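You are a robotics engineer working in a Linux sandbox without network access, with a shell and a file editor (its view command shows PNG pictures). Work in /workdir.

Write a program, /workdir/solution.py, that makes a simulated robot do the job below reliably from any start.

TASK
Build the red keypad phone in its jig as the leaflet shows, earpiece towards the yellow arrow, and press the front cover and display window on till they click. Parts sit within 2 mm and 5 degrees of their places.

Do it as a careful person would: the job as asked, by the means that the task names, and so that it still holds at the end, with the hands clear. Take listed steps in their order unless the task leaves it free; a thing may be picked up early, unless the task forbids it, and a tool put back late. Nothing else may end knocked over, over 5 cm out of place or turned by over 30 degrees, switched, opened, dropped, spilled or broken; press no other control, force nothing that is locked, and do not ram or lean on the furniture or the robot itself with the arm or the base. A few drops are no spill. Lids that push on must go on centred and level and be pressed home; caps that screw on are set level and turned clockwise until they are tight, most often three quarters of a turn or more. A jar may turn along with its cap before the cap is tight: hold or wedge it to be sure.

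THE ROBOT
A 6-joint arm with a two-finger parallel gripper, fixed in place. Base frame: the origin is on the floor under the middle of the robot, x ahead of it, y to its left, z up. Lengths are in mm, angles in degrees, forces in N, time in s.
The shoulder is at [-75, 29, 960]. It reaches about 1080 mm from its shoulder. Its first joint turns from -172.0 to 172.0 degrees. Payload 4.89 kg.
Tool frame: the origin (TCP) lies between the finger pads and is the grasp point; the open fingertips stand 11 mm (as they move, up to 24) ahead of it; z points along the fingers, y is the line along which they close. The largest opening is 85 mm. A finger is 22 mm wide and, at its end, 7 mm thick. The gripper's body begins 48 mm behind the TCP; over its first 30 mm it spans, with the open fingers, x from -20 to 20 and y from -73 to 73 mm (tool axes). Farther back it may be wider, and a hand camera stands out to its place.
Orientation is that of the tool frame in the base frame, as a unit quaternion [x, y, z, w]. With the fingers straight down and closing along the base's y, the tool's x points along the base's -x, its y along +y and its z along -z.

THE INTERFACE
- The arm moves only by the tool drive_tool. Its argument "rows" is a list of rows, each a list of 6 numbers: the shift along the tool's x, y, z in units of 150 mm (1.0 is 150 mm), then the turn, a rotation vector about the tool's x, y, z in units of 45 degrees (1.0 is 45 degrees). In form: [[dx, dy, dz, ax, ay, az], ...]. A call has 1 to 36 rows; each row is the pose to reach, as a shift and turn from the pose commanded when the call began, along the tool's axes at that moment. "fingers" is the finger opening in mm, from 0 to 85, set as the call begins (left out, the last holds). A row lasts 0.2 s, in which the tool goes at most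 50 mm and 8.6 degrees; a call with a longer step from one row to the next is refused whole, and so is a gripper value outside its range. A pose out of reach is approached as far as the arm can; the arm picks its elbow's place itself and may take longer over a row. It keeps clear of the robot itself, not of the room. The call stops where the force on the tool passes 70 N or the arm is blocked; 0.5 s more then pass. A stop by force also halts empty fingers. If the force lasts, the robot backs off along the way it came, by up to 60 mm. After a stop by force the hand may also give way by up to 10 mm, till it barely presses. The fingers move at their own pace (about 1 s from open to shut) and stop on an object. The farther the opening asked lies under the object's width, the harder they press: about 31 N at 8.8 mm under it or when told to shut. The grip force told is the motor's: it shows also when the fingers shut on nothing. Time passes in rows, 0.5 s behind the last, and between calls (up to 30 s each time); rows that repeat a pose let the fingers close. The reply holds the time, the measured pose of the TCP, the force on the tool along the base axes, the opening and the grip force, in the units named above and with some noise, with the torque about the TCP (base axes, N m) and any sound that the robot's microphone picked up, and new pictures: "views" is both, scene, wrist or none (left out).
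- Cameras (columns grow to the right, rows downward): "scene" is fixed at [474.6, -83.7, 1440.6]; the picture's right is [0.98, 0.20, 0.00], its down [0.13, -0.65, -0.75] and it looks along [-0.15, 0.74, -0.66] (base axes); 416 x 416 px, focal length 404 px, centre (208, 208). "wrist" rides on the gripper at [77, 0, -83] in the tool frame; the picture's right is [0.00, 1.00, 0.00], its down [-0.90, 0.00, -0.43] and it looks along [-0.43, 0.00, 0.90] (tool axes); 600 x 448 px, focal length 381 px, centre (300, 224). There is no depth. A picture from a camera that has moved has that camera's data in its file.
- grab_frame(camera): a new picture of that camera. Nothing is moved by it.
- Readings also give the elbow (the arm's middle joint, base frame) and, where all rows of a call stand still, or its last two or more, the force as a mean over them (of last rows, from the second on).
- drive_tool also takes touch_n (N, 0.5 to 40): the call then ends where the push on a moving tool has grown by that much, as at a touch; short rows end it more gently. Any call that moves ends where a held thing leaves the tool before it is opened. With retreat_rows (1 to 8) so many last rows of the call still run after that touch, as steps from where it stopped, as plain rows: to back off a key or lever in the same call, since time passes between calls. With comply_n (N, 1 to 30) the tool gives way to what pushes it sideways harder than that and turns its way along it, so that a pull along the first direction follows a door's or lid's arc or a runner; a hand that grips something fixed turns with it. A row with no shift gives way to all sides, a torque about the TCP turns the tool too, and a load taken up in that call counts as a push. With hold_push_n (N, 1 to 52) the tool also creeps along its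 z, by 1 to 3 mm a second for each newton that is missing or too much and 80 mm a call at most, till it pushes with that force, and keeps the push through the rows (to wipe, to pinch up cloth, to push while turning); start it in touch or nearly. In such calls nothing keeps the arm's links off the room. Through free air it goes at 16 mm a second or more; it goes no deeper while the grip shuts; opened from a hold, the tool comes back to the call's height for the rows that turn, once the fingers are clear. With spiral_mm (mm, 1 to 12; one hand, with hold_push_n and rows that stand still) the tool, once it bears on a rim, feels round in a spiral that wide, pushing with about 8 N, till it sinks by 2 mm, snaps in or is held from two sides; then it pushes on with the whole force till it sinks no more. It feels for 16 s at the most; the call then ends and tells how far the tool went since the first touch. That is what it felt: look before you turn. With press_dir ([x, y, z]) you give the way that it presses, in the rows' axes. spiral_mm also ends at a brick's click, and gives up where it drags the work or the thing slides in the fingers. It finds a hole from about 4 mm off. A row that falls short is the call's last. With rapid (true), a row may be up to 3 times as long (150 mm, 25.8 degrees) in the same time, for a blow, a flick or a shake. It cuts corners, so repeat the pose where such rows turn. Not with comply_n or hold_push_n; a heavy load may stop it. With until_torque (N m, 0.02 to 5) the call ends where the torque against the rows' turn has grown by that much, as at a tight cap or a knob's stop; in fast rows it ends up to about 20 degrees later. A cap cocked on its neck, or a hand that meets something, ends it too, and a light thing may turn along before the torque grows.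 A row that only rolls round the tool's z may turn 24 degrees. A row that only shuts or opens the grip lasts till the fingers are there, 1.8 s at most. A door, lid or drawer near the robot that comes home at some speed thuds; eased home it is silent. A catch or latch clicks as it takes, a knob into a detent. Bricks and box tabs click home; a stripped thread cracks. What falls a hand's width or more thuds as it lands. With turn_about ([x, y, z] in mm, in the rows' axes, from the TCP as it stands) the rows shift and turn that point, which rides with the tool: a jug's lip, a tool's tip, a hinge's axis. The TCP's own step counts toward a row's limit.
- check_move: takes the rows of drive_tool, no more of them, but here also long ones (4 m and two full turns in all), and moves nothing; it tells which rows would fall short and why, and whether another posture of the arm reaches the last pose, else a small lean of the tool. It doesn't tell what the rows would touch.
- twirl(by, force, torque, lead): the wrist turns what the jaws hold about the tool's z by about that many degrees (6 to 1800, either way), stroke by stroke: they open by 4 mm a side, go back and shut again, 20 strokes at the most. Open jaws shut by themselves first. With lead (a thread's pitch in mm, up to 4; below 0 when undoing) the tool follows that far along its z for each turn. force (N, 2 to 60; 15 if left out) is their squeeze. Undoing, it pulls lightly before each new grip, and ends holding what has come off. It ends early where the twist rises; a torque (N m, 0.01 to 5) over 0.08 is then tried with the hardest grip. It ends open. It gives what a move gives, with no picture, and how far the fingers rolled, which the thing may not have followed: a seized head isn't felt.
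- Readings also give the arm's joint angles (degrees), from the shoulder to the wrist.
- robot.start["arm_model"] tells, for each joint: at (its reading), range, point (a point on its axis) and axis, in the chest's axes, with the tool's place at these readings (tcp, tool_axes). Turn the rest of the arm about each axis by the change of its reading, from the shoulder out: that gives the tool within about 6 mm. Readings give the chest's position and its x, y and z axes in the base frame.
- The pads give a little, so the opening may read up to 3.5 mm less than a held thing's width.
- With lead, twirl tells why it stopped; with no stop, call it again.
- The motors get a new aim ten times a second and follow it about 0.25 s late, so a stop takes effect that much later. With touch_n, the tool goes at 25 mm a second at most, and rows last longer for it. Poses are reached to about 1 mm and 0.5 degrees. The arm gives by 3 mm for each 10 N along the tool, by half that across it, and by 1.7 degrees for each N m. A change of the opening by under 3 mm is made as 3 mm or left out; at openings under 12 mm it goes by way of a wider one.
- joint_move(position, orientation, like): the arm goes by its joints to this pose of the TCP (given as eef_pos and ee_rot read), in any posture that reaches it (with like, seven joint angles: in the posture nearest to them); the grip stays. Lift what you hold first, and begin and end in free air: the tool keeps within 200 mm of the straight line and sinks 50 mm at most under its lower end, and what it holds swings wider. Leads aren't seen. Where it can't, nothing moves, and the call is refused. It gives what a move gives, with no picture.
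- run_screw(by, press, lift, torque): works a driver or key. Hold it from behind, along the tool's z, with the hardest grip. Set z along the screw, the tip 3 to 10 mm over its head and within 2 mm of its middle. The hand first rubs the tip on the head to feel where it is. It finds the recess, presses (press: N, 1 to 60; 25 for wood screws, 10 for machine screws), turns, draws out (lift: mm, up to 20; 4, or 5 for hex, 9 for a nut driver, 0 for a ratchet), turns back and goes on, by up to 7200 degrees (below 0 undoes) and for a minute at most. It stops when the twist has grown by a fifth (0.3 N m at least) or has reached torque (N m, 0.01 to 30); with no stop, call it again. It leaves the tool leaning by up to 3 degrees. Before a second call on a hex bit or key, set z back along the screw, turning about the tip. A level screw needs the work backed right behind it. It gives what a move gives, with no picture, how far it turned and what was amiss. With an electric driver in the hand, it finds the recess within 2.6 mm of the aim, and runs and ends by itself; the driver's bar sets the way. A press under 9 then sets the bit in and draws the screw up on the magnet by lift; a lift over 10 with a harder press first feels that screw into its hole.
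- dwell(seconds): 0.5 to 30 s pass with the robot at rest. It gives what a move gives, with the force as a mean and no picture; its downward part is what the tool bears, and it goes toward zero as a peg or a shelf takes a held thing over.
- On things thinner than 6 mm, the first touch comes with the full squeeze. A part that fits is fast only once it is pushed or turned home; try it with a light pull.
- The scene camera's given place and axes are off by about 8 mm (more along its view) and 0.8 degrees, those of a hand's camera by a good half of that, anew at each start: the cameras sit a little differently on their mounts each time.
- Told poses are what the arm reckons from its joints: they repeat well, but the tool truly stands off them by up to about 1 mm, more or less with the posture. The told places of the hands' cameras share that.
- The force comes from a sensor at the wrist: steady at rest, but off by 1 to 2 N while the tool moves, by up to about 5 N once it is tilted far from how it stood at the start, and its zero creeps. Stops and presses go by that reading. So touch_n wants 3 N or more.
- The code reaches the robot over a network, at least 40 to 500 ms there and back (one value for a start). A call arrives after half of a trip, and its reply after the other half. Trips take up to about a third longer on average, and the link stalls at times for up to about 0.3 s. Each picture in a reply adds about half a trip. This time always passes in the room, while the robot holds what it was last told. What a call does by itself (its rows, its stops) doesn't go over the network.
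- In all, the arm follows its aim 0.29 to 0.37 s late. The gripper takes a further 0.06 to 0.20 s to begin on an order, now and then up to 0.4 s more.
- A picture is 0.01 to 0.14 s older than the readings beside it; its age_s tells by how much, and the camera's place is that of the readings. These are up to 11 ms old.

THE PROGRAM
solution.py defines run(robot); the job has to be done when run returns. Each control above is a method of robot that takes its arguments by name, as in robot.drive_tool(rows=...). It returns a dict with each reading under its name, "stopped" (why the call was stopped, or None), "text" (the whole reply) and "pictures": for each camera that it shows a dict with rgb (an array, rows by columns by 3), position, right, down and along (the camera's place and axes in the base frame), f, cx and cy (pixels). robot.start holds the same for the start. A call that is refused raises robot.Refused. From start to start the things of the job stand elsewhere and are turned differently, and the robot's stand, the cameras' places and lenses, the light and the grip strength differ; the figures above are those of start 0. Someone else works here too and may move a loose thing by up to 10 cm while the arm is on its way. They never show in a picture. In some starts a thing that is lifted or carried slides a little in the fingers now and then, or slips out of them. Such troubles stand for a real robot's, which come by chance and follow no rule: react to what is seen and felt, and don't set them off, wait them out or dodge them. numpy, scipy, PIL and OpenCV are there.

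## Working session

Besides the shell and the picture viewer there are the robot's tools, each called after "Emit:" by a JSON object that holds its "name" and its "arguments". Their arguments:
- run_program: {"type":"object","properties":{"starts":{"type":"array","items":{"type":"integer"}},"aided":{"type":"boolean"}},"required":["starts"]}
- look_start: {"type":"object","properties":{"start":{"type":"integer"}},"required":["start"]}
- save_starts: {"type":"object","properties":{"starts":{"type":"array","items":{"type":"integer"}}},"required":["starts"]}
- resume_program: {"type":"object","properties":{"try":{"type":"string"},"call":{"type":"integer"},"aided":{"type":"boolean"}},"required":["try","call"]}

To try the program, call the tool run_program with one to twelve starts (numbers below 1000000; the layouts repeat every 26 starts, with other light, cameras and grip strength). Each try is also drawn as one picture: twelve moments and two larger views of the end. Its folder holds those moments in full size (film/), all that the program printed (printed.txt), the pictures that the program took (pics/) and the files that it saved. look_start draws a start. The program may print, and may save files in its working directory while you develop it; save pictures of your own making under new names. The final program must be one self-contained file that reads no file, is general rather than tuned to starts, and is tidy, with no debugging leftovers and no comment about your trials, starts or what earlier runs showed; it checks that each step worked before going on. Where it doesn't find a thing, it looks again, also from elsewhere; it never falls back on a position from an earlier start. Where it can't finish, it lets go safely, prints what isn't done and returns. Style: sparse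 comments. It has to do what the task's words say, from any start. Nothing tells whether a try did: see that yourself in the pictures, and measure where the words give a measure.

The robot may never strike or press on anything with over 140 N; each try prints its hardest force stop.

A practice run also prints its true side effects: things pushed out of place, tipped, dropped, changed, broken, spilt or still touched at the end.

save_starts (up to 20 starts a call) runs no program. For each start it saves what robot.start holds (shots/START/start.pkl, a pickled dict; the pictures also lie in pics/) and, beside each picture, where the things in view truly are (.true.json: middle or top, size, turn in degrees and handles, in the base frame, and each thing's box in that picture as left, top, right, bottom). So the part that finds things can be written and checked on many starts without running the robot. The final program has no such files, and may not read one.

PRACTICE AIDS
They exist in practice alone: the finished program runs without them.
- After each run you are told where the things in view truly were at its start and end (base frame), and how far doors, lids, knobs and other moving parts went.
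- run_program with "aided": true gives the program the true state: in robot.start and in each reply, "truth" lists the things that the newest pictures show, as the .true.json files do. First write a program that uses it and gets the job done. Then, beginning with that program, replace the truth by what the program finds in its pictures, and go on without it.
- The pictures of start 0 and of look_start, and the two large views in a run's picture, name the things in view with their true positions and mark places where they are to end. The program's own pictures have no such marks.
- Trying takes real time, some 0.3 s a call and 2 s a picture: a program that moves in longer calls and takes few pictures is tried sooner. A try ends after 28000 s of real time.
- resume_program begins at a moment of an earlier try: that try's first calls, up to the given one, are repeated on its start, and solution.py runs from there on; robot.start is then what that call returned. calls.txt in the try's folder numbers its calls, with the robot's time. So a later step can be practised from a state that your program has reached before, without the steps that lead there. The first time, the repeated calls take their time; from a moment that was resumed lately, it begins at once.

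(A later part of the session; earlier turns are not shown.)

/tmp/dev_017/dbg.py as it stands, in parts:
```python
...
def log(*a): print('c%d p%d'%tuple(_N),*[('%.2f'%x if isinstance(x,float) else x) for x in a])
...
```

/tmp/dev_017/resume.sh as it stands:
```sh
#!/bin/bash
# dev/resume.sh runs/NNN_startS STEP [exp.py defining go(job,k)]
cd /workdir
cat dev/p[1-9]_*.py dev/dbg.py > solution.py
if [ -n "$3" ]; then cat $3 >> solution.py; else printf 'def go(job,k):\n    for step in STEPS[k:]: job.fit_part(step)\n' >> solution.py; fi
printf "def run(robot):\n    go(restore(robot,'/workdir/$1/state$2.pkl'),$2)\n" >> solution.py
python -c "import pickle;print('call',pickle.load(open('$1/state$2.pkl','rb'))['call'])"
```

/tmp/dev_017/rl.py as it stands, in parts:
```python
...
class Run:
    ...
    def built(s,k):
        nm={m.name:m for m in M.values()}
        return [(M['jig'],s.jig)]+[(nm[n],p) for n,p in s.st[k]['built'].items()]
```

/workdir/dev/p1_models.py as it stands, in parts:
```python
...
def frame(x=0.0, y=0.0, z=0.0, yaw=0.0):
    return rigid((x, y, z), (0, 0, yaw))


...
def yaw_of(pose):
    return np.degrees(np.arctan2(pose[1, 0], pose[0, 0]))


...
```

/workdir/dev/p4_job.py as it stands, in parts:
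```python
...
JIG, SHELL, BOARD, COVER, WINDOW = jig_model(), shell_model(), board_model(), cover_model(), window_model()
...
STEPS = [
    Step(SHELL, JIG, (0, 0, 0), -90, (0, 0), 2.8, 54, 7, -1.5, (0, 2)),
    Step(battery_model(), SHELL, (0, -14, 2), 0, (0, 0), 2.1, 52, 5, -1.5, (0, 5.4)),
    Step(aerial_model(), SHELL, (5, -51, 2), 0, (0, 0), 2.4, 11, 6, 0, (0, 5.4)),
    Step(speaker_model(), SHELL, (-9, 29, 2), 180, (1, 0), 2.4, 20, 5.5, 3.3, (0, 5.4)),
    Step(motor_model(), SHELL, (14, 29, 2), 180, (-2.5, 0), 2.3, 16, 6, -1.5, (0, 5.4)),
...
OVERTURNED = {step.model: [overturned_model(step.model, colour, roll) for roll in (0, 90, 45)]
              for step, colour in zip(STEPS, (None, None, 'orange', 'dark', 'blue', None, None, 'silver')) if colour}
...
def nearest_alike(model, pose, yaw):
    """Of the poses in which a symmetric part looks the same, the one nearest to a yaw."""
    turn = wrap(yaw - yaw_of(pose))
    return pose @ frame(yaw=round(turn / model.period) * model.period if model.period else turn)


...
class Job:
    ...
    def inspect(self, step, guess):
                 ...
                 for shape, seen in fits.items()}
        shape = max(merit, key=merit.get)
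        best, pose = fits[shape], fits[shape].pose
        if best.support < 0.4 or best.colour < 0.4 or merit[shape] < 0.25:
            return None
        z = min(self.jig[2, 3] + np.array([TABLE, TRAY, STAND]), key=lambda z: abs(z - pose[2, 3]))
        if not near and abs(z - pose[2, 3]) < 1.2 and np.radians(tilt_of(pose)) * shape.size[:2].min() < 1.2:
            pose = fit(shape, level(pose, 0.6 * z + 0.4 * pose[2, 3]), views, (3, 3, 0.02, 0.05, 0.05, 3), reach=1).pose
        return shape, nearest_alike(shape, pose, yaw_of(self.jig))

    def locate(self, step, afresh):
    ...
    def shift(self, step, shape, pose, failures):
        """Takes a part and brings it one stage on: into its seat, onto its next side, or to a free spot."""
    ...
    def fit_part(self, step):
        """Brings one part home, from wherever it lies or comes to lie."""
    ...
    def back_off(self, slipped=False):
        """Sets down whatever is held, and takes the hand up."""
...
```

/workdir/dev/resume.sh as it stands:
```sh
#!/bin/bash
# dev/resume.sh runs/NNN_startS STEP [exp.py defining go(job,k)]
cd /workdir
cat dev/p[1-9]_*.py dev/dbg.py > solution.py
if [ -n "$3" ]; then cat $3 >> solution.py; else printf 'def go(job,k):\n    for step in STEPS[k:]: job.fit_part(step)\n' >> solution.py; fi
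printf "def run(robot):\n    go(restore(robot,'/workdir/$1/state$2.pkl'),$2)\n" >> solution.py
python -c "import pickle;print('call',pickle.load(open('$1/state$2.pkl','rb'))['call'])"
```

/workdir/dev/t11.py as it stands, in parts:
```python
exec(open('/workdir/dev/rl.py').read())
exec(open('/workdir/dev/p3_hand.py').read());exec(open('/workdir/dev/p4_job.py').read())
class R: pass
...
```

```bash
cd /workdir; cat > dev/x3.py <<'E'
def spoil(job, step):
    log('== spoil', step.model.name)
    job.last = job.spot = None
    flat = OVERTURNED[step.model][0]
    for _ in range(2):
        shape, pose = job.locate(step, False)
        if shape is not step.model: break
        pose = pose @ frame(yaw=90 if step.model.size[1] > step.model.size[0] else 0)
        pose = nearest_alike(flat, pose, yaw_of(job.jig) + 50)
        try: job.shift(step, flat, pose, 0)
        except Trouble as t:
            print('spoil:', t); job.back_off(isinstance(t, Slip))
    last, spot, loc = job.last, job.spot, job.locate
    def first(step, afresh):
        job.last, job.spot, job.locate = last, spot, loc
        return loc(step, afresh)
    job.locate = first
def go(job,k):
    job.fit_part(STEPS[2])
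    for i in (3, 4):
        spoil(job, STEPS[i])
        try: job.fit_part(STEPS[i])
        except Trouble as t: print('FAILED', t)
E
dev/resume.sh runs/017_start14 2 dev/x3.py
```

```text
call 123
```

Emit:
{"name": "resume_program", "arguments": {"try": "017_start14", "call": 123}}

```text
start 14: the program ran to its end; ended at 1418 s after 499 calls; force stops 0; side effects: none; picture: runs/018_start14/film.png
truly, at the start (base frame, mm): red back shell middle [111.0, 741.0, 746.0], turned -137.0 degrees; small white battery middle [301.0, 954.0, 755.0], turned -43.0 degrees; round loudspeaker middle [661.0, 510.0, 755.0], turned -27.0 degrees; blue shaker motor middle [638.0, 466.0, 755.0], turned -27.0 degrees; long green circuit board middle [327.0, 874.0, 754.0], turned -43.0 degrees; small display middle [582.0, 506.0, 754.0], turned -27.0 degrees; rubber key mat middle [620.0, 580.0, 756.0], turned -27.0 degrees; red front cover middle [530.0, 578.0, 749.0], turned -27.0 degrees; display window middle [693.0, 561.0, 754.0], turned -27.0 degrees
truly, at the end (base frame, mm): red back shell middle [466.0, 735.0, 758.0], turned -45.0 degrees; small white battery middle [456.0, 725.0, 757.0], turned -45.0 degrees; round loudspeaker middle [367.0, 601.0, 743.0], turned 20.0 degrees; orange aerial block middle [434.0, 696.0, 757.0], turned -45.0 degrees; blue shaker motor middle [497.0, 746.0, 757.0], turned -45.0 degrees; long green circuit board middle [327.0, 874.0, 754.0], turned -43.0 degrees; small display middle [582.0, 506.0, 754.0], turned -27.0 degrees; rubber key mat middle [620.0, 580.0, 756.0], turned -27.0 degrees; red front cover middle [530.0, 578.0, 749.0], turned -27.0 degrees; display window middle [693.0, 561.0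, 754.0], turned -27.0 degrees; keypad phone leaflet middle [638.0, 875.0, 873.0], turned -48.0 degrees; left phone parts board middle [332.0, 870.0, 746.0], turned -43.0 degrees; right phone parts board middle [596.0, 549.0, 746.0], turned -27.0 degrees
7  744.22 | -4.35 -6.40   -0.90] s0.21 c0.28 v1.00 q0.06 [ -49.66 -139.89   -7.83]
c438 p118   spot [  25. -165.  -12.   -0.   -0.   50.] 0.02
c441 p119   before [ 0.25 -0.28 -0.01  0.   -0.01  0.  ] s0.64 c0.98 v1.00
c443 p119   at False high -0.21
c445 p120   gripped 20.10 16.90 [ 0.    0.03  0.05  0.    0.2  -0.  ] s0.59 c0.97 v0.83
FAILED the loudspeaker could not be fitted
c452 p120 == spoil shaker motor
c452 p120   hits [(0.47, [312.0, -70.0, 0.0]), (0.33, [-266.0, -72.0, -0.0]), (0.29, [235.0, -6.0, 0.0]), (0.28, [232.0, 2.0, 0.0]), (0.27, [-68.0, -16.0, -0.0])]
c456 p122     twin 0.49 0.49 0.04
c456 p122   inspect [ 638.02  465.91  751.55 | -1.94 -2.24  -28.09] s0.65 c0.76 v1.00 q0.49 [312.1  -69.12  -0.32]
c458 p123   spot [ -25. -140.  -12.    0.    0.   65.] 0.01
c460 p124   before [ 0.06  0.36 -0.    0.02  0.    0.29] s0.52 c0.18 v0.92
spoil: it is no longer where it was seen
c466 p126     twin 0.49 0.49 0.04
c466 p126   inspect [ 638.09  465.95  751.90 | -1.18 -2.44  -28.07] s0.65 c0.76 v1.00 q0.49 [312.12 -69.05   0.04]
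c468 p127   spot [ -25. -140.  -12.    0.    0.   65.] 0.01
c470 p128   before [-0.23  0.57 -0.   -0.02 -0.    0.38] s0.50 c0.17 v0.92
spoil: it is no longer where it was seen
c472 p128 == shaker motor
c476 p130     twin 0.47 0.47 0.11
c476 p130   inspect [ 638.27  465.64  751.21 | -0.63 -1.69  -27.80] s0.63 c0.75 v1.00 q0.47 [312.47 -69.14  -0.65]
c478 p131   before [-0.43 -0.01 -0.   -0.   -0.03  0.06] s0.52 c0.74 v1.00
c481 p131   at False high -0.49
c483 p132   gripped 16.00 18.10 [-0.11  0.04 -0.7   0.02  0.01 -0.03] s0.51 c0.15 v0.75
c486 p133     base [ 0.06 -0.15  0.02 -0.   -0.   -0.03] s0.66 c0.82 v0.76
c486 p133   held [ 0.02  0.02 -0.   -0.01  0.06  0.01] s0.48 c0.31 v0.75 off [ 0.11  0.28 12.62  0.13  0.02 -0.23]
c488 p134     base [ 0.07  0.01  0.01 -0.    0.    0.07] s0.66 c0.70 v0.76
c488 p134   held [ 0.1   0.02  0.   -0.   -0.06 -0.01] s0.54 c0.27 v0.75 off [ 0.2   0.27  6.17  0.14 -0.09  0.22]
c489 p134   down [-0.6, 1.0, 2.5]
c490 p135     base [ 0.02 -0.02  0.02 -0.    0.01  0.04] s0.64 c0.65 v0.75
c490 p135   held [ 0.09  0.02  0.   -0.01 -0.12 -0.  ] s0.53 c0.27 v0.75 off [ 0.16  0.33  1.36  0.13 -0.16  0.21]
c496 p137     base [-0.16 -0.1   0.05 -0.   -0.01 -0.07] s0.61 c0.68 v0.87
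c496 p137     twin 0.57 0.57 0.08
c496 p137   inspect [ 496.66  746.36  754.04 |  0.41 -0.80  -44.70] s0.76 c0.74 v1.00 q0.57 [13.71 28.86  1.86]
c496 p137   CHECK [ 0.12  0.44  0.05  0.43 -0.79  0.38]
c498 p137   FEEL -0.36
```

```bash
cd /workdir; grep -vE "twin|base|held|before|  at |down" runs/018_start14/printed.txt | cut -c1-170 | head -150
```

```text
c0 p0 == aerial block
c0 p0   hits [(0.46, [-269.0, -38.0, -0.0]), (0.27, [-276.0, -38.0, -0.0]), (0.27, [-261.0, -38.0, -0.0])]
c4 p2   inspect [ 249.65  899.00  752.30 |  0.56  0.30  136.72] s0.67 c0.71 v1.00 q0.47 [-268.8   -38.24   -0.01]
c10 p4   gripped 11.00 19.50 [ 0.22 -0.   -0.02  0.   -0.07 -0.05] s0.58 c0.23 v0.76
c23 p9   inspect [ 433.84  696.68  754.16 |  4.19 -0.13  -44.83] s0.71 c0.61 v1.00 q0.43 [  4.51 -50.71   2.06]
c23 p9   CHECK [-0.07  0.63  0.26  4.19 -0.11  0.26]
c25 p9   FEEL -0.18
c26 p9 == spoil loudspeaker
c26 p9   hits [(0.91, [296.0, -21.0, 0.0]), (0.36, [209.0, -14.0, 0.0]), (0.35, [232.0, -9.0, 0.0]), (0.31, [-267.0, -75.0, -0.0]), (0.22, [-68.0, -5.0, -0.0])]
c31 p11   inspect [ 660.70  510.35  752.29 | -0.56 -0.18  -45.07] s0.73 c0.91 v1.00 q0.55 [296.65 -21.68   0.37]
c33 p12   spot [ -50. -140.  -12.    0.    0.   65.] 0.01
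c40 p14   gripped 19.80 17.50 [-0.21 -0.04 -0.17 -0.03 -0.01 -0.  ] s0.33 c0.89 v0.83
c50 p16   inspect [ 331.83  672.55  739.74 | -0.66  0.83  -45.08] s0.73 c0.95 v1.00 q0.55 [ -50.42 -139.99  -12.31]
c57 p18   gripped 19.80 17.90 [-0.58  0.03  1.21  0.02 -0.27  0.04] s0.48 c0.98 v0.83
c62 p18 == loudspeaker
c67 p20   shape [ 330.65  695.01  736.24 | -45.06 -0.18 -171.95] s0.66 c0.98 v0.88 q0.49 [ -67.16 -124.96  -15.83]
c67 p20   shape [ 339.09  687.36  737.21 | -46.95 -9.40   72.21] s0.53 c0.99 v0.84 q0.40 [ -55.79 -124.39  -14.85]
c67 p20   shape [ 331.52  688.79  739.79 |  0.28  0.05    0.00] s0.66 c0.99 v1.00 q0.50 [ -62.14 -128.74  -12.28]
c67 p20   inspect [ 332.33  686.91  745.87 | 13.50  4.42    0.51] s0.25 c0.30 v1.00 q0.07 [ -60.25 -129.49   -6.2 ]
c69 p21   spot [  -0. -165.  -12.   -0.   -0.   50.] 0.02
c77 p23   gripped 19.80 17.80 [-0.59  0.02 -0.18 -0.    0.05  0.  ] s0.58 c0.96 v0.83
c89 p25   shape [ 346.61  615.58  734.56 | -25.83 20.01   -5.33] s0.67 c0.98 v0.73 q0.50 [   0.35 -169.76  -17.42]
c89 p25   shape [ 358.02  617.71  737.24 | -53.87 -16.73   67.56] s0.65 c0.98 v0.80 q0.49 [   6.9  -160.18  -14.75]
c89 p25   shape [ 350.03  619.15  740.30 |  0.83  0.48  -45.07] s0.64 c0.98 v1.00 q0.48 [   0.23 -164.81  -11.68]
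c89 p25   inspect [ 350.25  618.56  745.12 | -4.95 -6.07    0.80] s0.22 c0.28 v1.00 q0.06 [   0.81 -165.07   -6.86]
c91 p26   spot [ -50. -215.  -12.   -0.   -0.   50.] 0.02
c99 p28   gripped 20.10 17.70 [-0.34  0.01 -0.46  0.01  0.02 -0.  ] s0.60 c0.99 v0.83
c108 p30   shape [ 277.52  613.23  736.43 | -44.05  0.11  -13.30] s0.65 c0.98 v0.70 q0.49 [ -46.78 -220.34  -15.54]
c108 p30   shape [ 287.01  619.61  737.77 | -50.10 -11.83   83.96] s0.57 c0.98 v0.84 q0.43 [ -44.6  -209.11  -14.2 ]
c108 p30   shape [ 278.96  619.34  740.17 |  0.62  0.07    0.00] s0.65 c0.98 v1.00 q0.49 [ -50.09 -215.    -11.8 ]
c108 p30   inspect [ 281.26  618.14  748.38 | 20.97  2.02   -0.61] s0.24 c0.33 v1.00 q0.08 [ -47.63 -214.21   -3.59]
c110 p31   spot [ -50. -140.  -12.    0.    0.   65.] 0.01
c117 p33   gripped 20.10 18.00 [-0.6   0.02  0.16  0.01  0.14 -0.  ] s0.58 c0.96 v0.83
c129 p35   shape [ 328.20  667.66  735.49 | -44.31  0.78  -39.17] s0.68 c0.98 v0.77 q0.51 [ -49.53 -146.02  -16.55]
c129 p35   shape [ 337.20  669.35  733.89 | -34.52 -2.35   54.14] s0.49 c0.98 v0.88 q0.37 [ -44.37 -138.45  -18.16]
c129 p35   shape [ 332.21  672.51  739.21 |  0.89  0.29    0.00] s0.68 c0.98 v1.00 q0.51 [ -50.13 -139.75  -12.84]
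c129 p35   inspect [ 332.50  672.14  743.84 | -4.55 -5.52   -1.15] s0.21 c0.28 v1.00 q0.06 [ -49.67 -139.8    -8.21]
c131 p36   spot [  25. -165.  -12.   -0.   -0.   50.] 0.02
c139 p38   gripped 19.80 18.40 [-0.33  0.02 -0.26 -0.01 -0.07 -0.  ] s0.60 c0.97 v0.83
c151 p40   shape [ 363.93  596.71  735.73 | -44.31  0.87  -30.29] s0.68 c0.98 v0.73 q0.51 [  25.94 -170.83  -16.23]
c151 p40   shape [ 375.20  601.16  736.62 | -52.25 -10.23   76.02] s0.62 c0.97 v0.83 q0.46 [  30.75 -159.7   -15.34]
c151 p40   shape [ 367.16  602.11  739.46 |  0.23  0.94  -45.07] s0.68 c0.98 v1.00 q0.51 [  24.39 -164.73  -12.51]
c151 p40   inspect [ 367.42  601.79  743.98 | -5.56 -4.32    2.04] s0.22 c0.30 v1.00 q0.07 [  24.8  -164.75   -7.99]
c153 p41   spot [ -50. -140.  -12.    0.    0.   65.] 0.01
c159 p43   gripped 19.80 17.50 [ 0.43  0.03 -0.24  0.   -0.11 -0.  ] s0.61 c0.99 v0.83
c168 p45   shape [ 330.81  666.11  736.34 | -44.32  0.12  -14.20] s0.66 c0.98 v0.70 q0.49 [ -46.59 -145.26  -15.7 ]
c168 p45   shape [ 339.70  669.61  736.64 | -53.49 -10.19   62.04] s0.66 c0.98 v0.81 q0.49 [ -42.78 -136.5   -15.4 ]
c168 p45   shape [ 332.36  672.21  740.06 |  0.53  0.09    0.00] s0.66 c0.98 v1.00 q0.49 [ -49.82 -139.85  -11.98]
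c168 p45   inspect [ 332.61  671.94  744.56 | -5.66 -4.90    1.70] s0.22 c0.26 v1.00 q0.06 [ -49.45 -139.86   -7.49]
c170 p46   spot [  25. -165.  -12.   -0.   -0.   50.] 0.02
loudspeaker: it is no longer where it was seen
c173 p47   TROUBLE [ 332.10  672.20  779.50 | -0.11 -0.04   44.67]
c179 p49   shape [ 369.01  701.21  740.23 | 20.57  6.41   25.46] s0.15 c0.03 v0.92 q0.00 [-44.47 -93.43 -11.86]
c179 p49   shape [ 359.72  681.23  735.82 |  5.29 12.11  128.44] s0.23 c0.00 v0.86 q0.00 [ -36.88 -114.11  -16.24]
c179 p49   shape [ 367.04  705.01  751.77 |  5.40 -20.57   -0.82] s0.17 c0.01 v1.00 q0.00 [-48.55 -92.12  -0.32]
c179 p49   inspect [ 369.40  692.11  760.33 | -22.66 -0.38    0.22] s0.09 c0.06 v1.00 q0.01 [-37.76 -99.55   8.25]
c181 p50   hits [(0.46, [13.0, -132.0, 0.0]), (0.41, [13.0, -127.0, -12.0]), (0.32, [29.0, -60.0, -12.0]), (0.26, [27.0, -69.0, 0.0]), (0.25, [-20.0, -60.0, -12.0])]
c185 p52   shape [ 388.99  641.79  735.83 | -45.73 -0.95  155.20] s0.66 c0.98 v0.81 q0.50 [  11.72 -121.25  -16.19]
c185 p52   shape [ 392.41  633.53  734.59 | -37.20 -10.36   55.38] s0.50 c0.98 v0.88 q0.37 [  19.98 -124.66  -17.42]
c185 p52   shape [ 386.37  635.97  739.39 |  1.12  0.39    0.01] s0.66 c0.98 v1.00 q0.50 [  13.99 -127.21  -12.63]
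c185 p52   inspect [ 387.79  632.27  749.74 | -5.40 21.38    0.30] s0.19 c0.28 v1.00 q0.05 [  17.6  -128.8    -2.27]
c187 p53   spot [ -50. -165.  -12.   -0.   -0.   50.] 0.02
c193 p55   gripped 20.10 17.60 [ 0.03  0.02 -0.19  0.01 -0.03 -0.  ] s0.60 c0.99 v0.83
c202 p57   shape [ 309.76  649.62  735.63 | -44.55  0.98  -39.12] s0.69 c0.98 v0.77 q0.52 [ -49.78 -171.81  -16.38]
c202 p57   shape [ 320.92  651.34  736.10 | -50.89 -2.30   64.54] s0.62 c0.98 v0.84 q0.46 [ -43.12 -162.7   -15.92]
c202 p57   shape [ 313.80  654.47  739.34 |  0.74  0.59    0.00] s0.69 c0.98 v1.00 q0.52 [ -50.36 -165.52  -12.69]
c202 p57   inspect [ 316.65  652.93  748.41 | 21.39 -3.63   -2.82] s0.19 c0.32 v1.00 q0.06 [ -47.26 -164.58   -3.61]
c204 p58   spot [  25. -165.  -12.    0.    0.   65.] 0.02
c212 p60   gripped 19.80 18.70 [ 0.11  0.01 -0.1   0.01  0.07 -0.  ] s0.60 c0.97 v0.83
c224 p62   shape [ 363.71  597.21  736.16 | -43.68  0.73  -33.17] s0.63 c0.98 v0.75 q0.48 [  25.43 -170.63  -15.8 ]
c224 p62   shape [ 375.67  601.72  737.98 | -56.29 -6.01   82.66] s0.58 c0.98 v0.81 q0.43 [  30.68 -158.97  -13.99]
c224 p62   shape [ 367.16  602.39  739.95 |  0.68  0.83  -45.07] s0.63 c0.98 v1.00 q0.48 [  24.19 -164.52  -12.02]
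c224 p62   inspect [ 367.37  601.97  744.51 | -3.00 -6.85   -0.91] s0.21 c0.27 v1.00 q0.06 [  24.64 -164.67   -7.46]
c226 p63   spot [ -50. -140.  -12.    0.    0.   65.] 0.01
c232 p65   gripped 19.80 18.00 [ 0.08  0.02  0.18 -0.   -0.2  -0.  ] s0.60 c0.99 v0.83
c241 p67   shape [ 328.44  667.70  735.50 | -44.67  0.90  -33.04] s0.68 c0.98 v0.75 q0.51 [ -49.38 -145.82  -16.54]
c241 p67   shape [ 334.90  668.55  739.06 | 13.47 -15.24 -132.63] s0.29 c0.98 v0.88 q0.22 [ -45.43 -140.64  -12.98]
c241 p67   shape [ 331.95  672.96  739.19 |  0.13  0.83  -45.07] s0.68 c0.98 v1.00 q0.51 [ -50.64 -139.62  -12.86]
c241 p67   inspect [ 334.45  671.57  747.76 | 21.24 -3.59   -1.14] s0.20 c0.31 v1.00 q0.06 [ -47.89 -138.81   -4.29]
c243 p68   spot [  25. -165.  -12.   -0.   -0.   50.] 0.02
c253 p70   gripped 20.10 18.00 [-0.07  0.02 -0.85  0.01 -0.03  0.  ] s0.58 c0.96 v0.83
c265 p72   shape [ 363.44  595.99  735.98 | -44.64  0.75  -32.97] s0.68 c0.98 v0.75 q0.51 [  26.1  -171.68  -15.98]
c265 p72   shape [ 372.38  604.66  734.32 | -31.19 -24.26   89.13] s0.43 c0.98 v0.86 q0.32 [  26.28 -159.23  -17.65]
c265 p72   shape [ 366.91  601.28  739.65 |  0.10  0.78  -45.07] s0.68 c0.98 v1.00 q0.51 [  24.81 -165.49  -12.32]
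c265 p72   inspect [ 367.23  600.87  744.30 | -5.18 -5.57   -1.26] s0.22 c0.29 v1.00 q0.07 [  25.31 -165.54   -7.67]
c267 p73   spot [ -50. -140.  -12.    0.    0.   65.] 0.01
c273 p75   gripped 19.80 18.30 [ 0.3   0.03 -0.01  0.    0.14 -0.  ] s0.60 c0.99 v0.83
c282 p77   shape [ 328.26  667.85  735.84 | -44.19  0.67  -41.39] s0.66 c0.98 v0.77 q0.50 [ -49.61 -145.84  -16.2 ]
c282 p77   shape [ 338.74  674.29  734.93 | -28.85 -25.72   72.56] s0.45 c0.98 v0.84 q0.34 [ -46.78 -133.87  -17.12]
c282 p77   shape [ 332.46  672.53  739.58 |  0.68  0.67  -45.07] s0.66 c0.98 v1.00 q0.50 [ -49.97 -139.56  -12.47]
c282 p77   inspect [ 332.73  672.14  744.15 | -4.20 -7.10   -1.01] s0.21 c0.29 v1.00 q0.06 [ -49.51 -139.64   -7.9 ]
c284 p78   spot [  25. -165.  -12.   -0.   -0.   50.] 0.02
c291 p80   gripped 19.80 18.00 [ 0.08  0.02 -0.12  0.    0.2  -0.  ] s0.57 c0.96 v0.83
c303 p82   shape [ 362.67  597.14  735.69 | -44.41  0.98  -43.29] s0.69 c0.98 v0.77 q0.52 [  24.74 -171.41  -16.27]
c303 p82   shape [ 371.99  592.09  750.97 |  5.66  1.05 -162.39] s0.25 c0.83 v0.88 q0.19 [  34.89 -168.36   -0.99]
c303 p82   shape [ 367.04  601.67  739.42 |  0.83  0.56    0.00] s0.69 c0.98 v1.00 q0.52 [  24.62 -165.11  -12.55]
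c303 p82   inspect [ 367.31  601.36  743.93 | -5.52 -4.46    1.47] s0.23 c0.29 v1.00 q0.06 [  25.02 -165.14   -8.04]
c305 p83   spot [ -50. -140.  -12.    0.    0.   65.] 0.01
c312 p85   gripped 20.10 18.00 [-0.02  0.01 -0.52  0.01 -0.17  0.  ] s0.62 c0.99 v0.83
c321 p87   shape [ 327.97  667.90  736.00 | -43.38  0.94  -43.06] s0.60 c0.98 v0.77 q0.45 [ -49.86 -146.01  -16.04]
c321 p87   shape [ 340.29  674.54  738.35 | -51.22 -13.68   98.62] s0.49 c0.98 v0.86 q0.36 [ -45.86 -132.59  -13.7 ]
c321 p87   shape [ 332.29  672.34  739.86 |  0.80  0.57  -45.07] s0.61 c0.98 v1.00 q0.46 [ -49.96 -139.81  -12.18]
c321 p87   inspect [ 333.76  669.04  749.21 | -7.59 20.98    0.68] s0.20 c0.31 v1.00 q0.06 [ -46.59 -141.09   -2.83]
c323 p88   spot [  25. -165.  -12.   -0.   -0.   50.] 0.02
c330 p90   gripped 19.80 17.90 [-0.39  0.03 -0.36  0.01  0.17 -0.  ] s0.57 c0.96 v0.83
c342 p92   shape [ 363.87  598.11  734.15 | -24.52 19.50   -5.22] s0.66 c0.98 v0.77 q0.50 [  24.91 -169.88  -17.81]
c342 p92   shape [ 375.02  599.58  736.88 | -49.93 -19.93   61.42] s0.59 c0.98 v0.81 q0.44 [  31.74 -160.94  -15.09]
c342 p92   shape [ 367.15  601.48  739.92 |  0.74  0.23    0.00] s0.63 c0.98 v1.00 q0.47 [  24.83 -165.17  -12.05]
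c342 p92   inspect [ 367.36  600.95  744.55 | -5.63 -5.53    1.92] s0.21 c0.30 v1.00 q0.06 [  25.35 -165.39   -7.42]
c344 p93   spot [ -50. -140.  -12.    0.    0.   65.] 0.01
c350 p95   gripped 19.80 18.90 [-0.4   0.02 -0.08  0.01 -0.13  0.  ] s0.61 c0.98 v0.83
c359 p97   shape [ 327.63  667.60  735.47 | -44.58  0.92  -42.19] s0.68 c0.98 v0.77 q0.51 [ -49.89 -146.47  -16.57]
c359 p97   shape [ 339.09  669.89  735.55 | -48.77 -6.75   65.77] s0.60 c0.98 v0.83 q0.45 [ -43.42 -136.74  -16.5 ]
c359 p97   shape [ 331.91  672.24  739.15 |  0.26  0.96  -45.07] s0.68 c0.98 v1.00 q0.51 [ -50.15 -140.15  -12.89]
c359 p97   inspect [ 332.27  671.97  743.72 | -4.64 -6.12   -0.99] s0.22 c0.27 v1.00 q0.06 [ -49.71 -140.08   -8.33]
c361 p98   spot [  25. -165.  -12.   -0.   -0.   50.] 0.02
c368 p100   gripped 20.10 17.70 [ 0.01  0.02 -0.48  0.   -0.02  0.  ] s0.60 c0.97 v0.83
c380 p102   shape [ 363.82  595.96  736.03 | -44.50  0.67  -31.78] s0.66 c0.98 v0.73 q0.49 [  26.4  -171.43  -15.93]
c380 p102   shape [ 375.43  600.72  737.29 | -53.26 -10.06   79.22] s0.58 c0.98 v0.83 q0.43 [  31.22 -159.85  -14.67]
c380 p102   shape [ 367.17  601.32  739.70 |  0.80  0.25    0.00] s0.66 c0.98 v1.00 q0.50 [  24.96 -165.27  -12.27]
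c380 p102   inspect [ 368.62  598.26  748.80 | -6.00 20.86    0.47] s0.20 c0.31 v1.00 q0.06 [  28.14 -166.39   -3.17]
c382 p103   spot [ -50. -140.  -12.    0.    0.   65.] 0.01
c388 p105   gripped 20.10 18.50 [-0.44  0.03  0.48 -0.    0.03  0.  ] s0.61 c0.99 v0.83
c397 p107   shape [ 327.97  667.47  735.91 | -44.63  0.67  -40.71] s0.66 c0.98 v0.77 q0.50 [ -49.55 -146.31  -16.13]
c397 p107   shape [ 335.86  667.70  734.27 | -34.25  2.97   43.40] s0.48 c0.98 v0.88 q0.36 [ -44.15 -140.57  -17.77]
c397 p107   shape [ 332.12  672.25  739.57 |  0.31  0.68  -45.07] s0.66 c0.98 v1.00 q0.50 [ -50.01 -139.99  -12.48]
c397 p107   inspect [ 332.31  671.99  743.95 | -6.19 -4.00    1.73] s0.22 c0.28 v1.00 q0.06 [ -49.69 -140.04   -8.1 ]
c399 p108   spot [  25. -165.  -12.   -0.   -0.   50.] 0.02
c407 p110   gripped 19.80 18.00 [-0.26  0.01 -0.17  0.01  0.13 -0.  ] s0.60 c0.96 v0.83
c419 p112   shape [ 366.09  596.17  735.67 | -43.70  0.51  -13.76] s0.66 c0.98 v0.70 q0.50 [  27.85 -169.68  -16.29]
c419 p112   shape [ 371.37  596.50  735.64 | 40.27  5.20 -152.81] s0.55 c0.98 v0.83 q0.41 [  31.35 -165.71  -16.32]
c419 p112   shape [ 367.62  602.20  739.50 |  0.88  0.35    0.00] s0.67 c0.98 v1.00 q0.50 [  24.66 -164.33  -12.47]
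c419 p112   inspect [ 367.83  601.70  744.11 | -5.54 -4.85    1.72] s0.22 c0.31 v1.00 q0.07 [  25.16 -164.53   -7.85]
c421 p113   spot [ -50. -140.  -12.    0.    0.   65.] 0.01
c427 p115   gripped 19.80 17.70 [ 0.17  0.02  0.14  0.    0.15 -0.  ] s0.62 c0.99 v0.83
c436 p117   shape [ 330.55  666.35  735.83 | -43.87  0.45  -14.12] s0.67 c0.98 v0.70 q0.50 [ -46.94 -145.28  -16.21]
c436 p117   shape [ 337.31  669.45  734.34 | -34.81 -5.50   52.61] s0.49 c0.98 v0.84 q0.37 [ -44.36 -138.3   -17.7 ]
c436 p117   shape [ 332.10  672.41  739.60 |  0.46  0.86  -45.07] s0.67 c0.98 v1.00 q0.50 [ -50.14 -139.89  -12.45]
c436 p117   inspect [ 332.45  672.07  744.22 | -4.35 -6.40   -0.90] s0.21 c0.28 v1.00 q0.06 [ -49.66 -139.89   -7.83]
c438 p118   spot [  25. -165.  -12.   -0.   -0.   50.] 0.02
c445 p120   gripped 20.10 16.90 [ 0.    0.03  0.05  0.    0.2  -0.  ] s0.59 c0.97 v0.83
FAILED the loudspeaker could not be fitted
c452 p120 == spoil shaker motor
c452 p120   hits [(0.47, [312.0, -70.0, 0.0]), (0.33, [-266.0, -72.0, -0.0]), (0.29, [235.0, -6.0, 0.0]), (0.28, [232.0, 2.0, 0.0]), (0.27, [-68.0, -16.0, -0.0])]
c456 p122   inspect [ 638.02  465.91  751.55 | -1.94 -2.24  -28.09] s0.65 c0.76 v1.00 q0.49 [312.1  -69.12  -0.32]
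c458 p123   spot [ -25. -140.  -12.    0.    0.   65.] 0.01
spoil: it is no longer where it was seen
c466 p126   inspect [ 638.09  465.95  751.90 | -1.18 -2.44  -28.07] s0.65 c0.76 v1.00 q0.49 [312.12 -69.05   0.04]
c468 p127   spot [ -25. -140.  -12.    0.    0.   65.] 0.01
spoil: it is no longer where it was seen
```

```bash
cd /workdir; python - <<'E'
p='dev/p4_job.py';s=open(p).read()
s=s.replace("""        return shape, nearest_alike(shape, pose, yaw_of(self.jig))
""","""        return shape, nearest_alike(shape, pose, yaw_of(self.jig if shape is model or self.spot is None else self.spot))
""")
open(p,'w').write(s)
E
cat > dev/x3.py <<'E'
_cm = colour_match
def spoil(job, step):
    global colour_match
    log('== spoil', step.model.name)
    job.last = job.spot = None
    flat = OVERTURNED[step.model][0]
    for _ in range(2):
        shape, pose = job.locate(step, False)
        if shape is not step.model: break
        pose = pose @ frame(yaw=90 if step.model.size[1] > step.model.size[0] else 0)
        pose = nearest_alike(flat, pose, yaw_of(job.jig) + 50 if job.spot is None else yaw_of(job.spot))
        colour_match = lambda *a: 0.7
        try: job.shift(step, flat, pose, 0)
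        except Trouble as t:
            print('spoil:', t); job.back_off(isinstance(t, Slip))
        colour_match = _cm
    last, spot, loc = job.last, job.spot, job.locate
    def first(step, afresh):
        job.last, job.spot, job.locate = last, spot, loc
        return loc(step, afresh)
    job.locate = first
class Done(Exception): pass
def go(job,k):
    for i in (2, 3, 4, 7):
        if i == 7:
            job.built[BOARD] = job.built[SHELL] @ frame(0, 0, 8)
            def stop(step): raise Done()
            job.put_in = stop
        spoil(job, STEPS[i])
        try: job.fit_part(STEPS[i])
        except Trouble as t: print('FAILED', t)
        except Done: job.back_off()
E
dev/resume.sh runs/017_start14 2 dev/x3.py
```

```text
call 123
```

Emit:
{"name": "resume_program", "arguments": {"try": "017_start14", "call": 123}}

```text
start 14: the program ran to its end; ended at 2195 s after 850 calls; force stops 0; side effects: none; picture: runs/019_start14/film.png
truly, at the start (base frame, mm): red back shell middle [111.0, 741.0, 746.0], turned -137.0 degrees; small white battery middle [301.0, 954.0, 755.0], turned -43.0 degrees; round loudspeaker middle [661.0, 510.0, 755.0], turned -27.0 degrees; blue shaker motor middle [638.0, 466.0, 755.0], turned -27.0 degrees; long green circuit board middle [327.0, 874.0, 754.0], turned -43.0 degrees; small display middle [582.0, 506.0, 754.0], turned -27.0 degrees; rubber key mat middle [620.0, 580.0, 756.0], turned -27.0 degrees; red front cover middle [530.0, 578.0, 749.0], turned -27.0 degrees; display window middle [693.0, 561.0, 754.0], turned -27.0 degrees
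truly, at the end (base frame, mm): red back shell middle [467.0, 736.0, 758.0], turned -45.0 degrees; small white battery middle [457.0, 726.0, 757.0], turned -45.0 degrees; round loudspeaker middle [329.0, 693.0, 750.0], turned 21.0 degrees; orange aerial block middle [434.0, 697.0, 757.0], turned -45.0 degrees; blue shaker motor middle [497.0, 746.0, 757.0], turned -45.0 degrees; long green circuit board middle [327.0, 874.0, 754.0], turned -43.0 degrees; small display middle [585.0, 505.0, 754.0], turned -27.0 degrees; silver earpiece middle [404.0, 586.0, 744.0], turned 3.0 degrees; rubber key mat middle [620.0, 581.0, 756.0], turned -11.0 degrees; red front cover middle [533.0, 577.0, 749.0], turned -26.0 degrees; display window middle [695.0, 561.0, 754.0], turned -27.0 degrees; left phone parts board middle [332.0, 870.0, 746.0], turned -43.0 degrees; right phone parts board middle [601.0, 550.0, 746.0], turned -27.0 degrees; keypad phone leaflet middle [638.0, 875.0, 873.0], turned -48.0 degrees; blue pump cap middle [212.0, 987.0, 753.0], turned -45.0 degrees; green swab tube middle [151.0, 960.0, 777.0], turned -45.0 degrees
.95 q0.44 [  4.52 -41.52  20.32]
c813 p257   inspect [ 454.08  678.71  752.56 |  4.74 -1.14   44.90] s0.53 c0.51 v0.69 q0.27 [ 31.53 -49.07   0.47]
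c815 p258   spot [  -0. -165.  -12.    0.    0.   65.] 0.02
c817 p259   before [ 1.64 -0.99 -0.   -0.02  0.    0.17] s0.64 c0.99 v0.71
c819 p259   at True high 4.08
earpiece: something is in the way of the fingers
c819 p259   TROUBLE [ 443.80  711.10  785.10 |  2.14  7.17 -133.38]
c825 p261     base [-0.04 -0.44  0.02 -0.   -0.    0.07] s0.18 c0.06 v0.81
c825 p261     twin 0.35 0.32 0.06
c825 p261     twin 0.42 0.42 0.39
c825 p261     twin 0.51 0.00 0.34
c825 p261     twin 0.40 0.42 0.40
c825 p261   shape [ 450.23  718.48  759.51 | 10.06 -1.07  135.89] s0.57 c0.99 v0.75 q0.42 [  0.65 -23.71   7.38]
c825 p261   shape [ 445.39  716.07  755.71 |  7.90  5.38  -42.22] s0.68 c0.98 v0.73 q0.51 [ -1.05 -28.84   3.58]
c825 p261   shape [ 445.09  721.36  768.80 | 27.32 -4.61  138.11] s0.56 c0.99 v0.95 q0.42 [ -5.02 -25.3   16.67]
c825 p261   inspect [ 468.69  741.65  759.45 | -2.97 -24.01  154.25] s0.52 c0.68 v0.75 q0.35 [-2.71  5.73  7.28]
c827 p262   spot [  -0. -165.  -12.    0.    0.   65.] 0.02
c829 p263   before [ 1.99 -1.   -0.   -0.01 -0.01  1.36] s0.68 c0.00 v0.62
earpiece: it is no longer where it was seen
c829 p263   TROUBLE [ 444.60  712.00  795.00 |  5.67  8.13 -132.94]
c837 p266   hits [(0.55, [32.0, -49.0, 0.0]), (0.5, [32.0, -65.0, 0.0]), (0.48, [32.0, 44.0, -0.0]), (0.45, [211.0, 5.0, 0.0]), (0.45, [208.0, 1.0, 0.0])]
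c841 p268     base [-0.87 -0.52  0.04  0.   -0.    0.08] s0.19 c0.06 v0.74
c841 p268     twin 0.18 0.18 0.01
c841 p268     twin 0.39 0.39 0.40
c841 p268     twin 0.40 0.42 0.29
c841 p268     twin 0.40 0.43 0.32
c841 p268   shape [ 441.82  700.53  766.24 | -11.86  4.28  -42.34] s0.57 c0.99 v0.94 q0.43 [  7.42 -42.33  14.14]
c841 p268   shape [ 435.23  704.68  770.77 | -29.41 -13.50  142.45] s0.56 c1.00 v0.92 q0.42 [ -0.18 -44.06  18.66]
c841 p268   shape [ 433.81  711.22  768.97 | -3.61 -4.61 -132.30] s0.54 c0.99 v0.95 q0.40 [ -5.81 -40.45  16.85]
c841 p268   inspect [ 453.78  678.65  753.94 | 17.95 -16.84   44.15] s0.38 c0.47 v0.78 q0.18 [ 31.36 -49.32   1.86]
c843 p269   spot [ -25. -165.  -12.   -0.   -0.   50.] 0.02
c845 p270   before [-3.43  3.57 -0.    0.    0.01 -1.09] s0.36 c0.37 v0.56
c847 p270   at False high 0.15
c848 p270   missed 6.10 0.00
earpiece: the fingers missed it
c848 p270   TROUBLE [ 446.80  708.40  790.60 | -12.08 -3.74  136.75]
FAILED the earpiece could not be fitted
```

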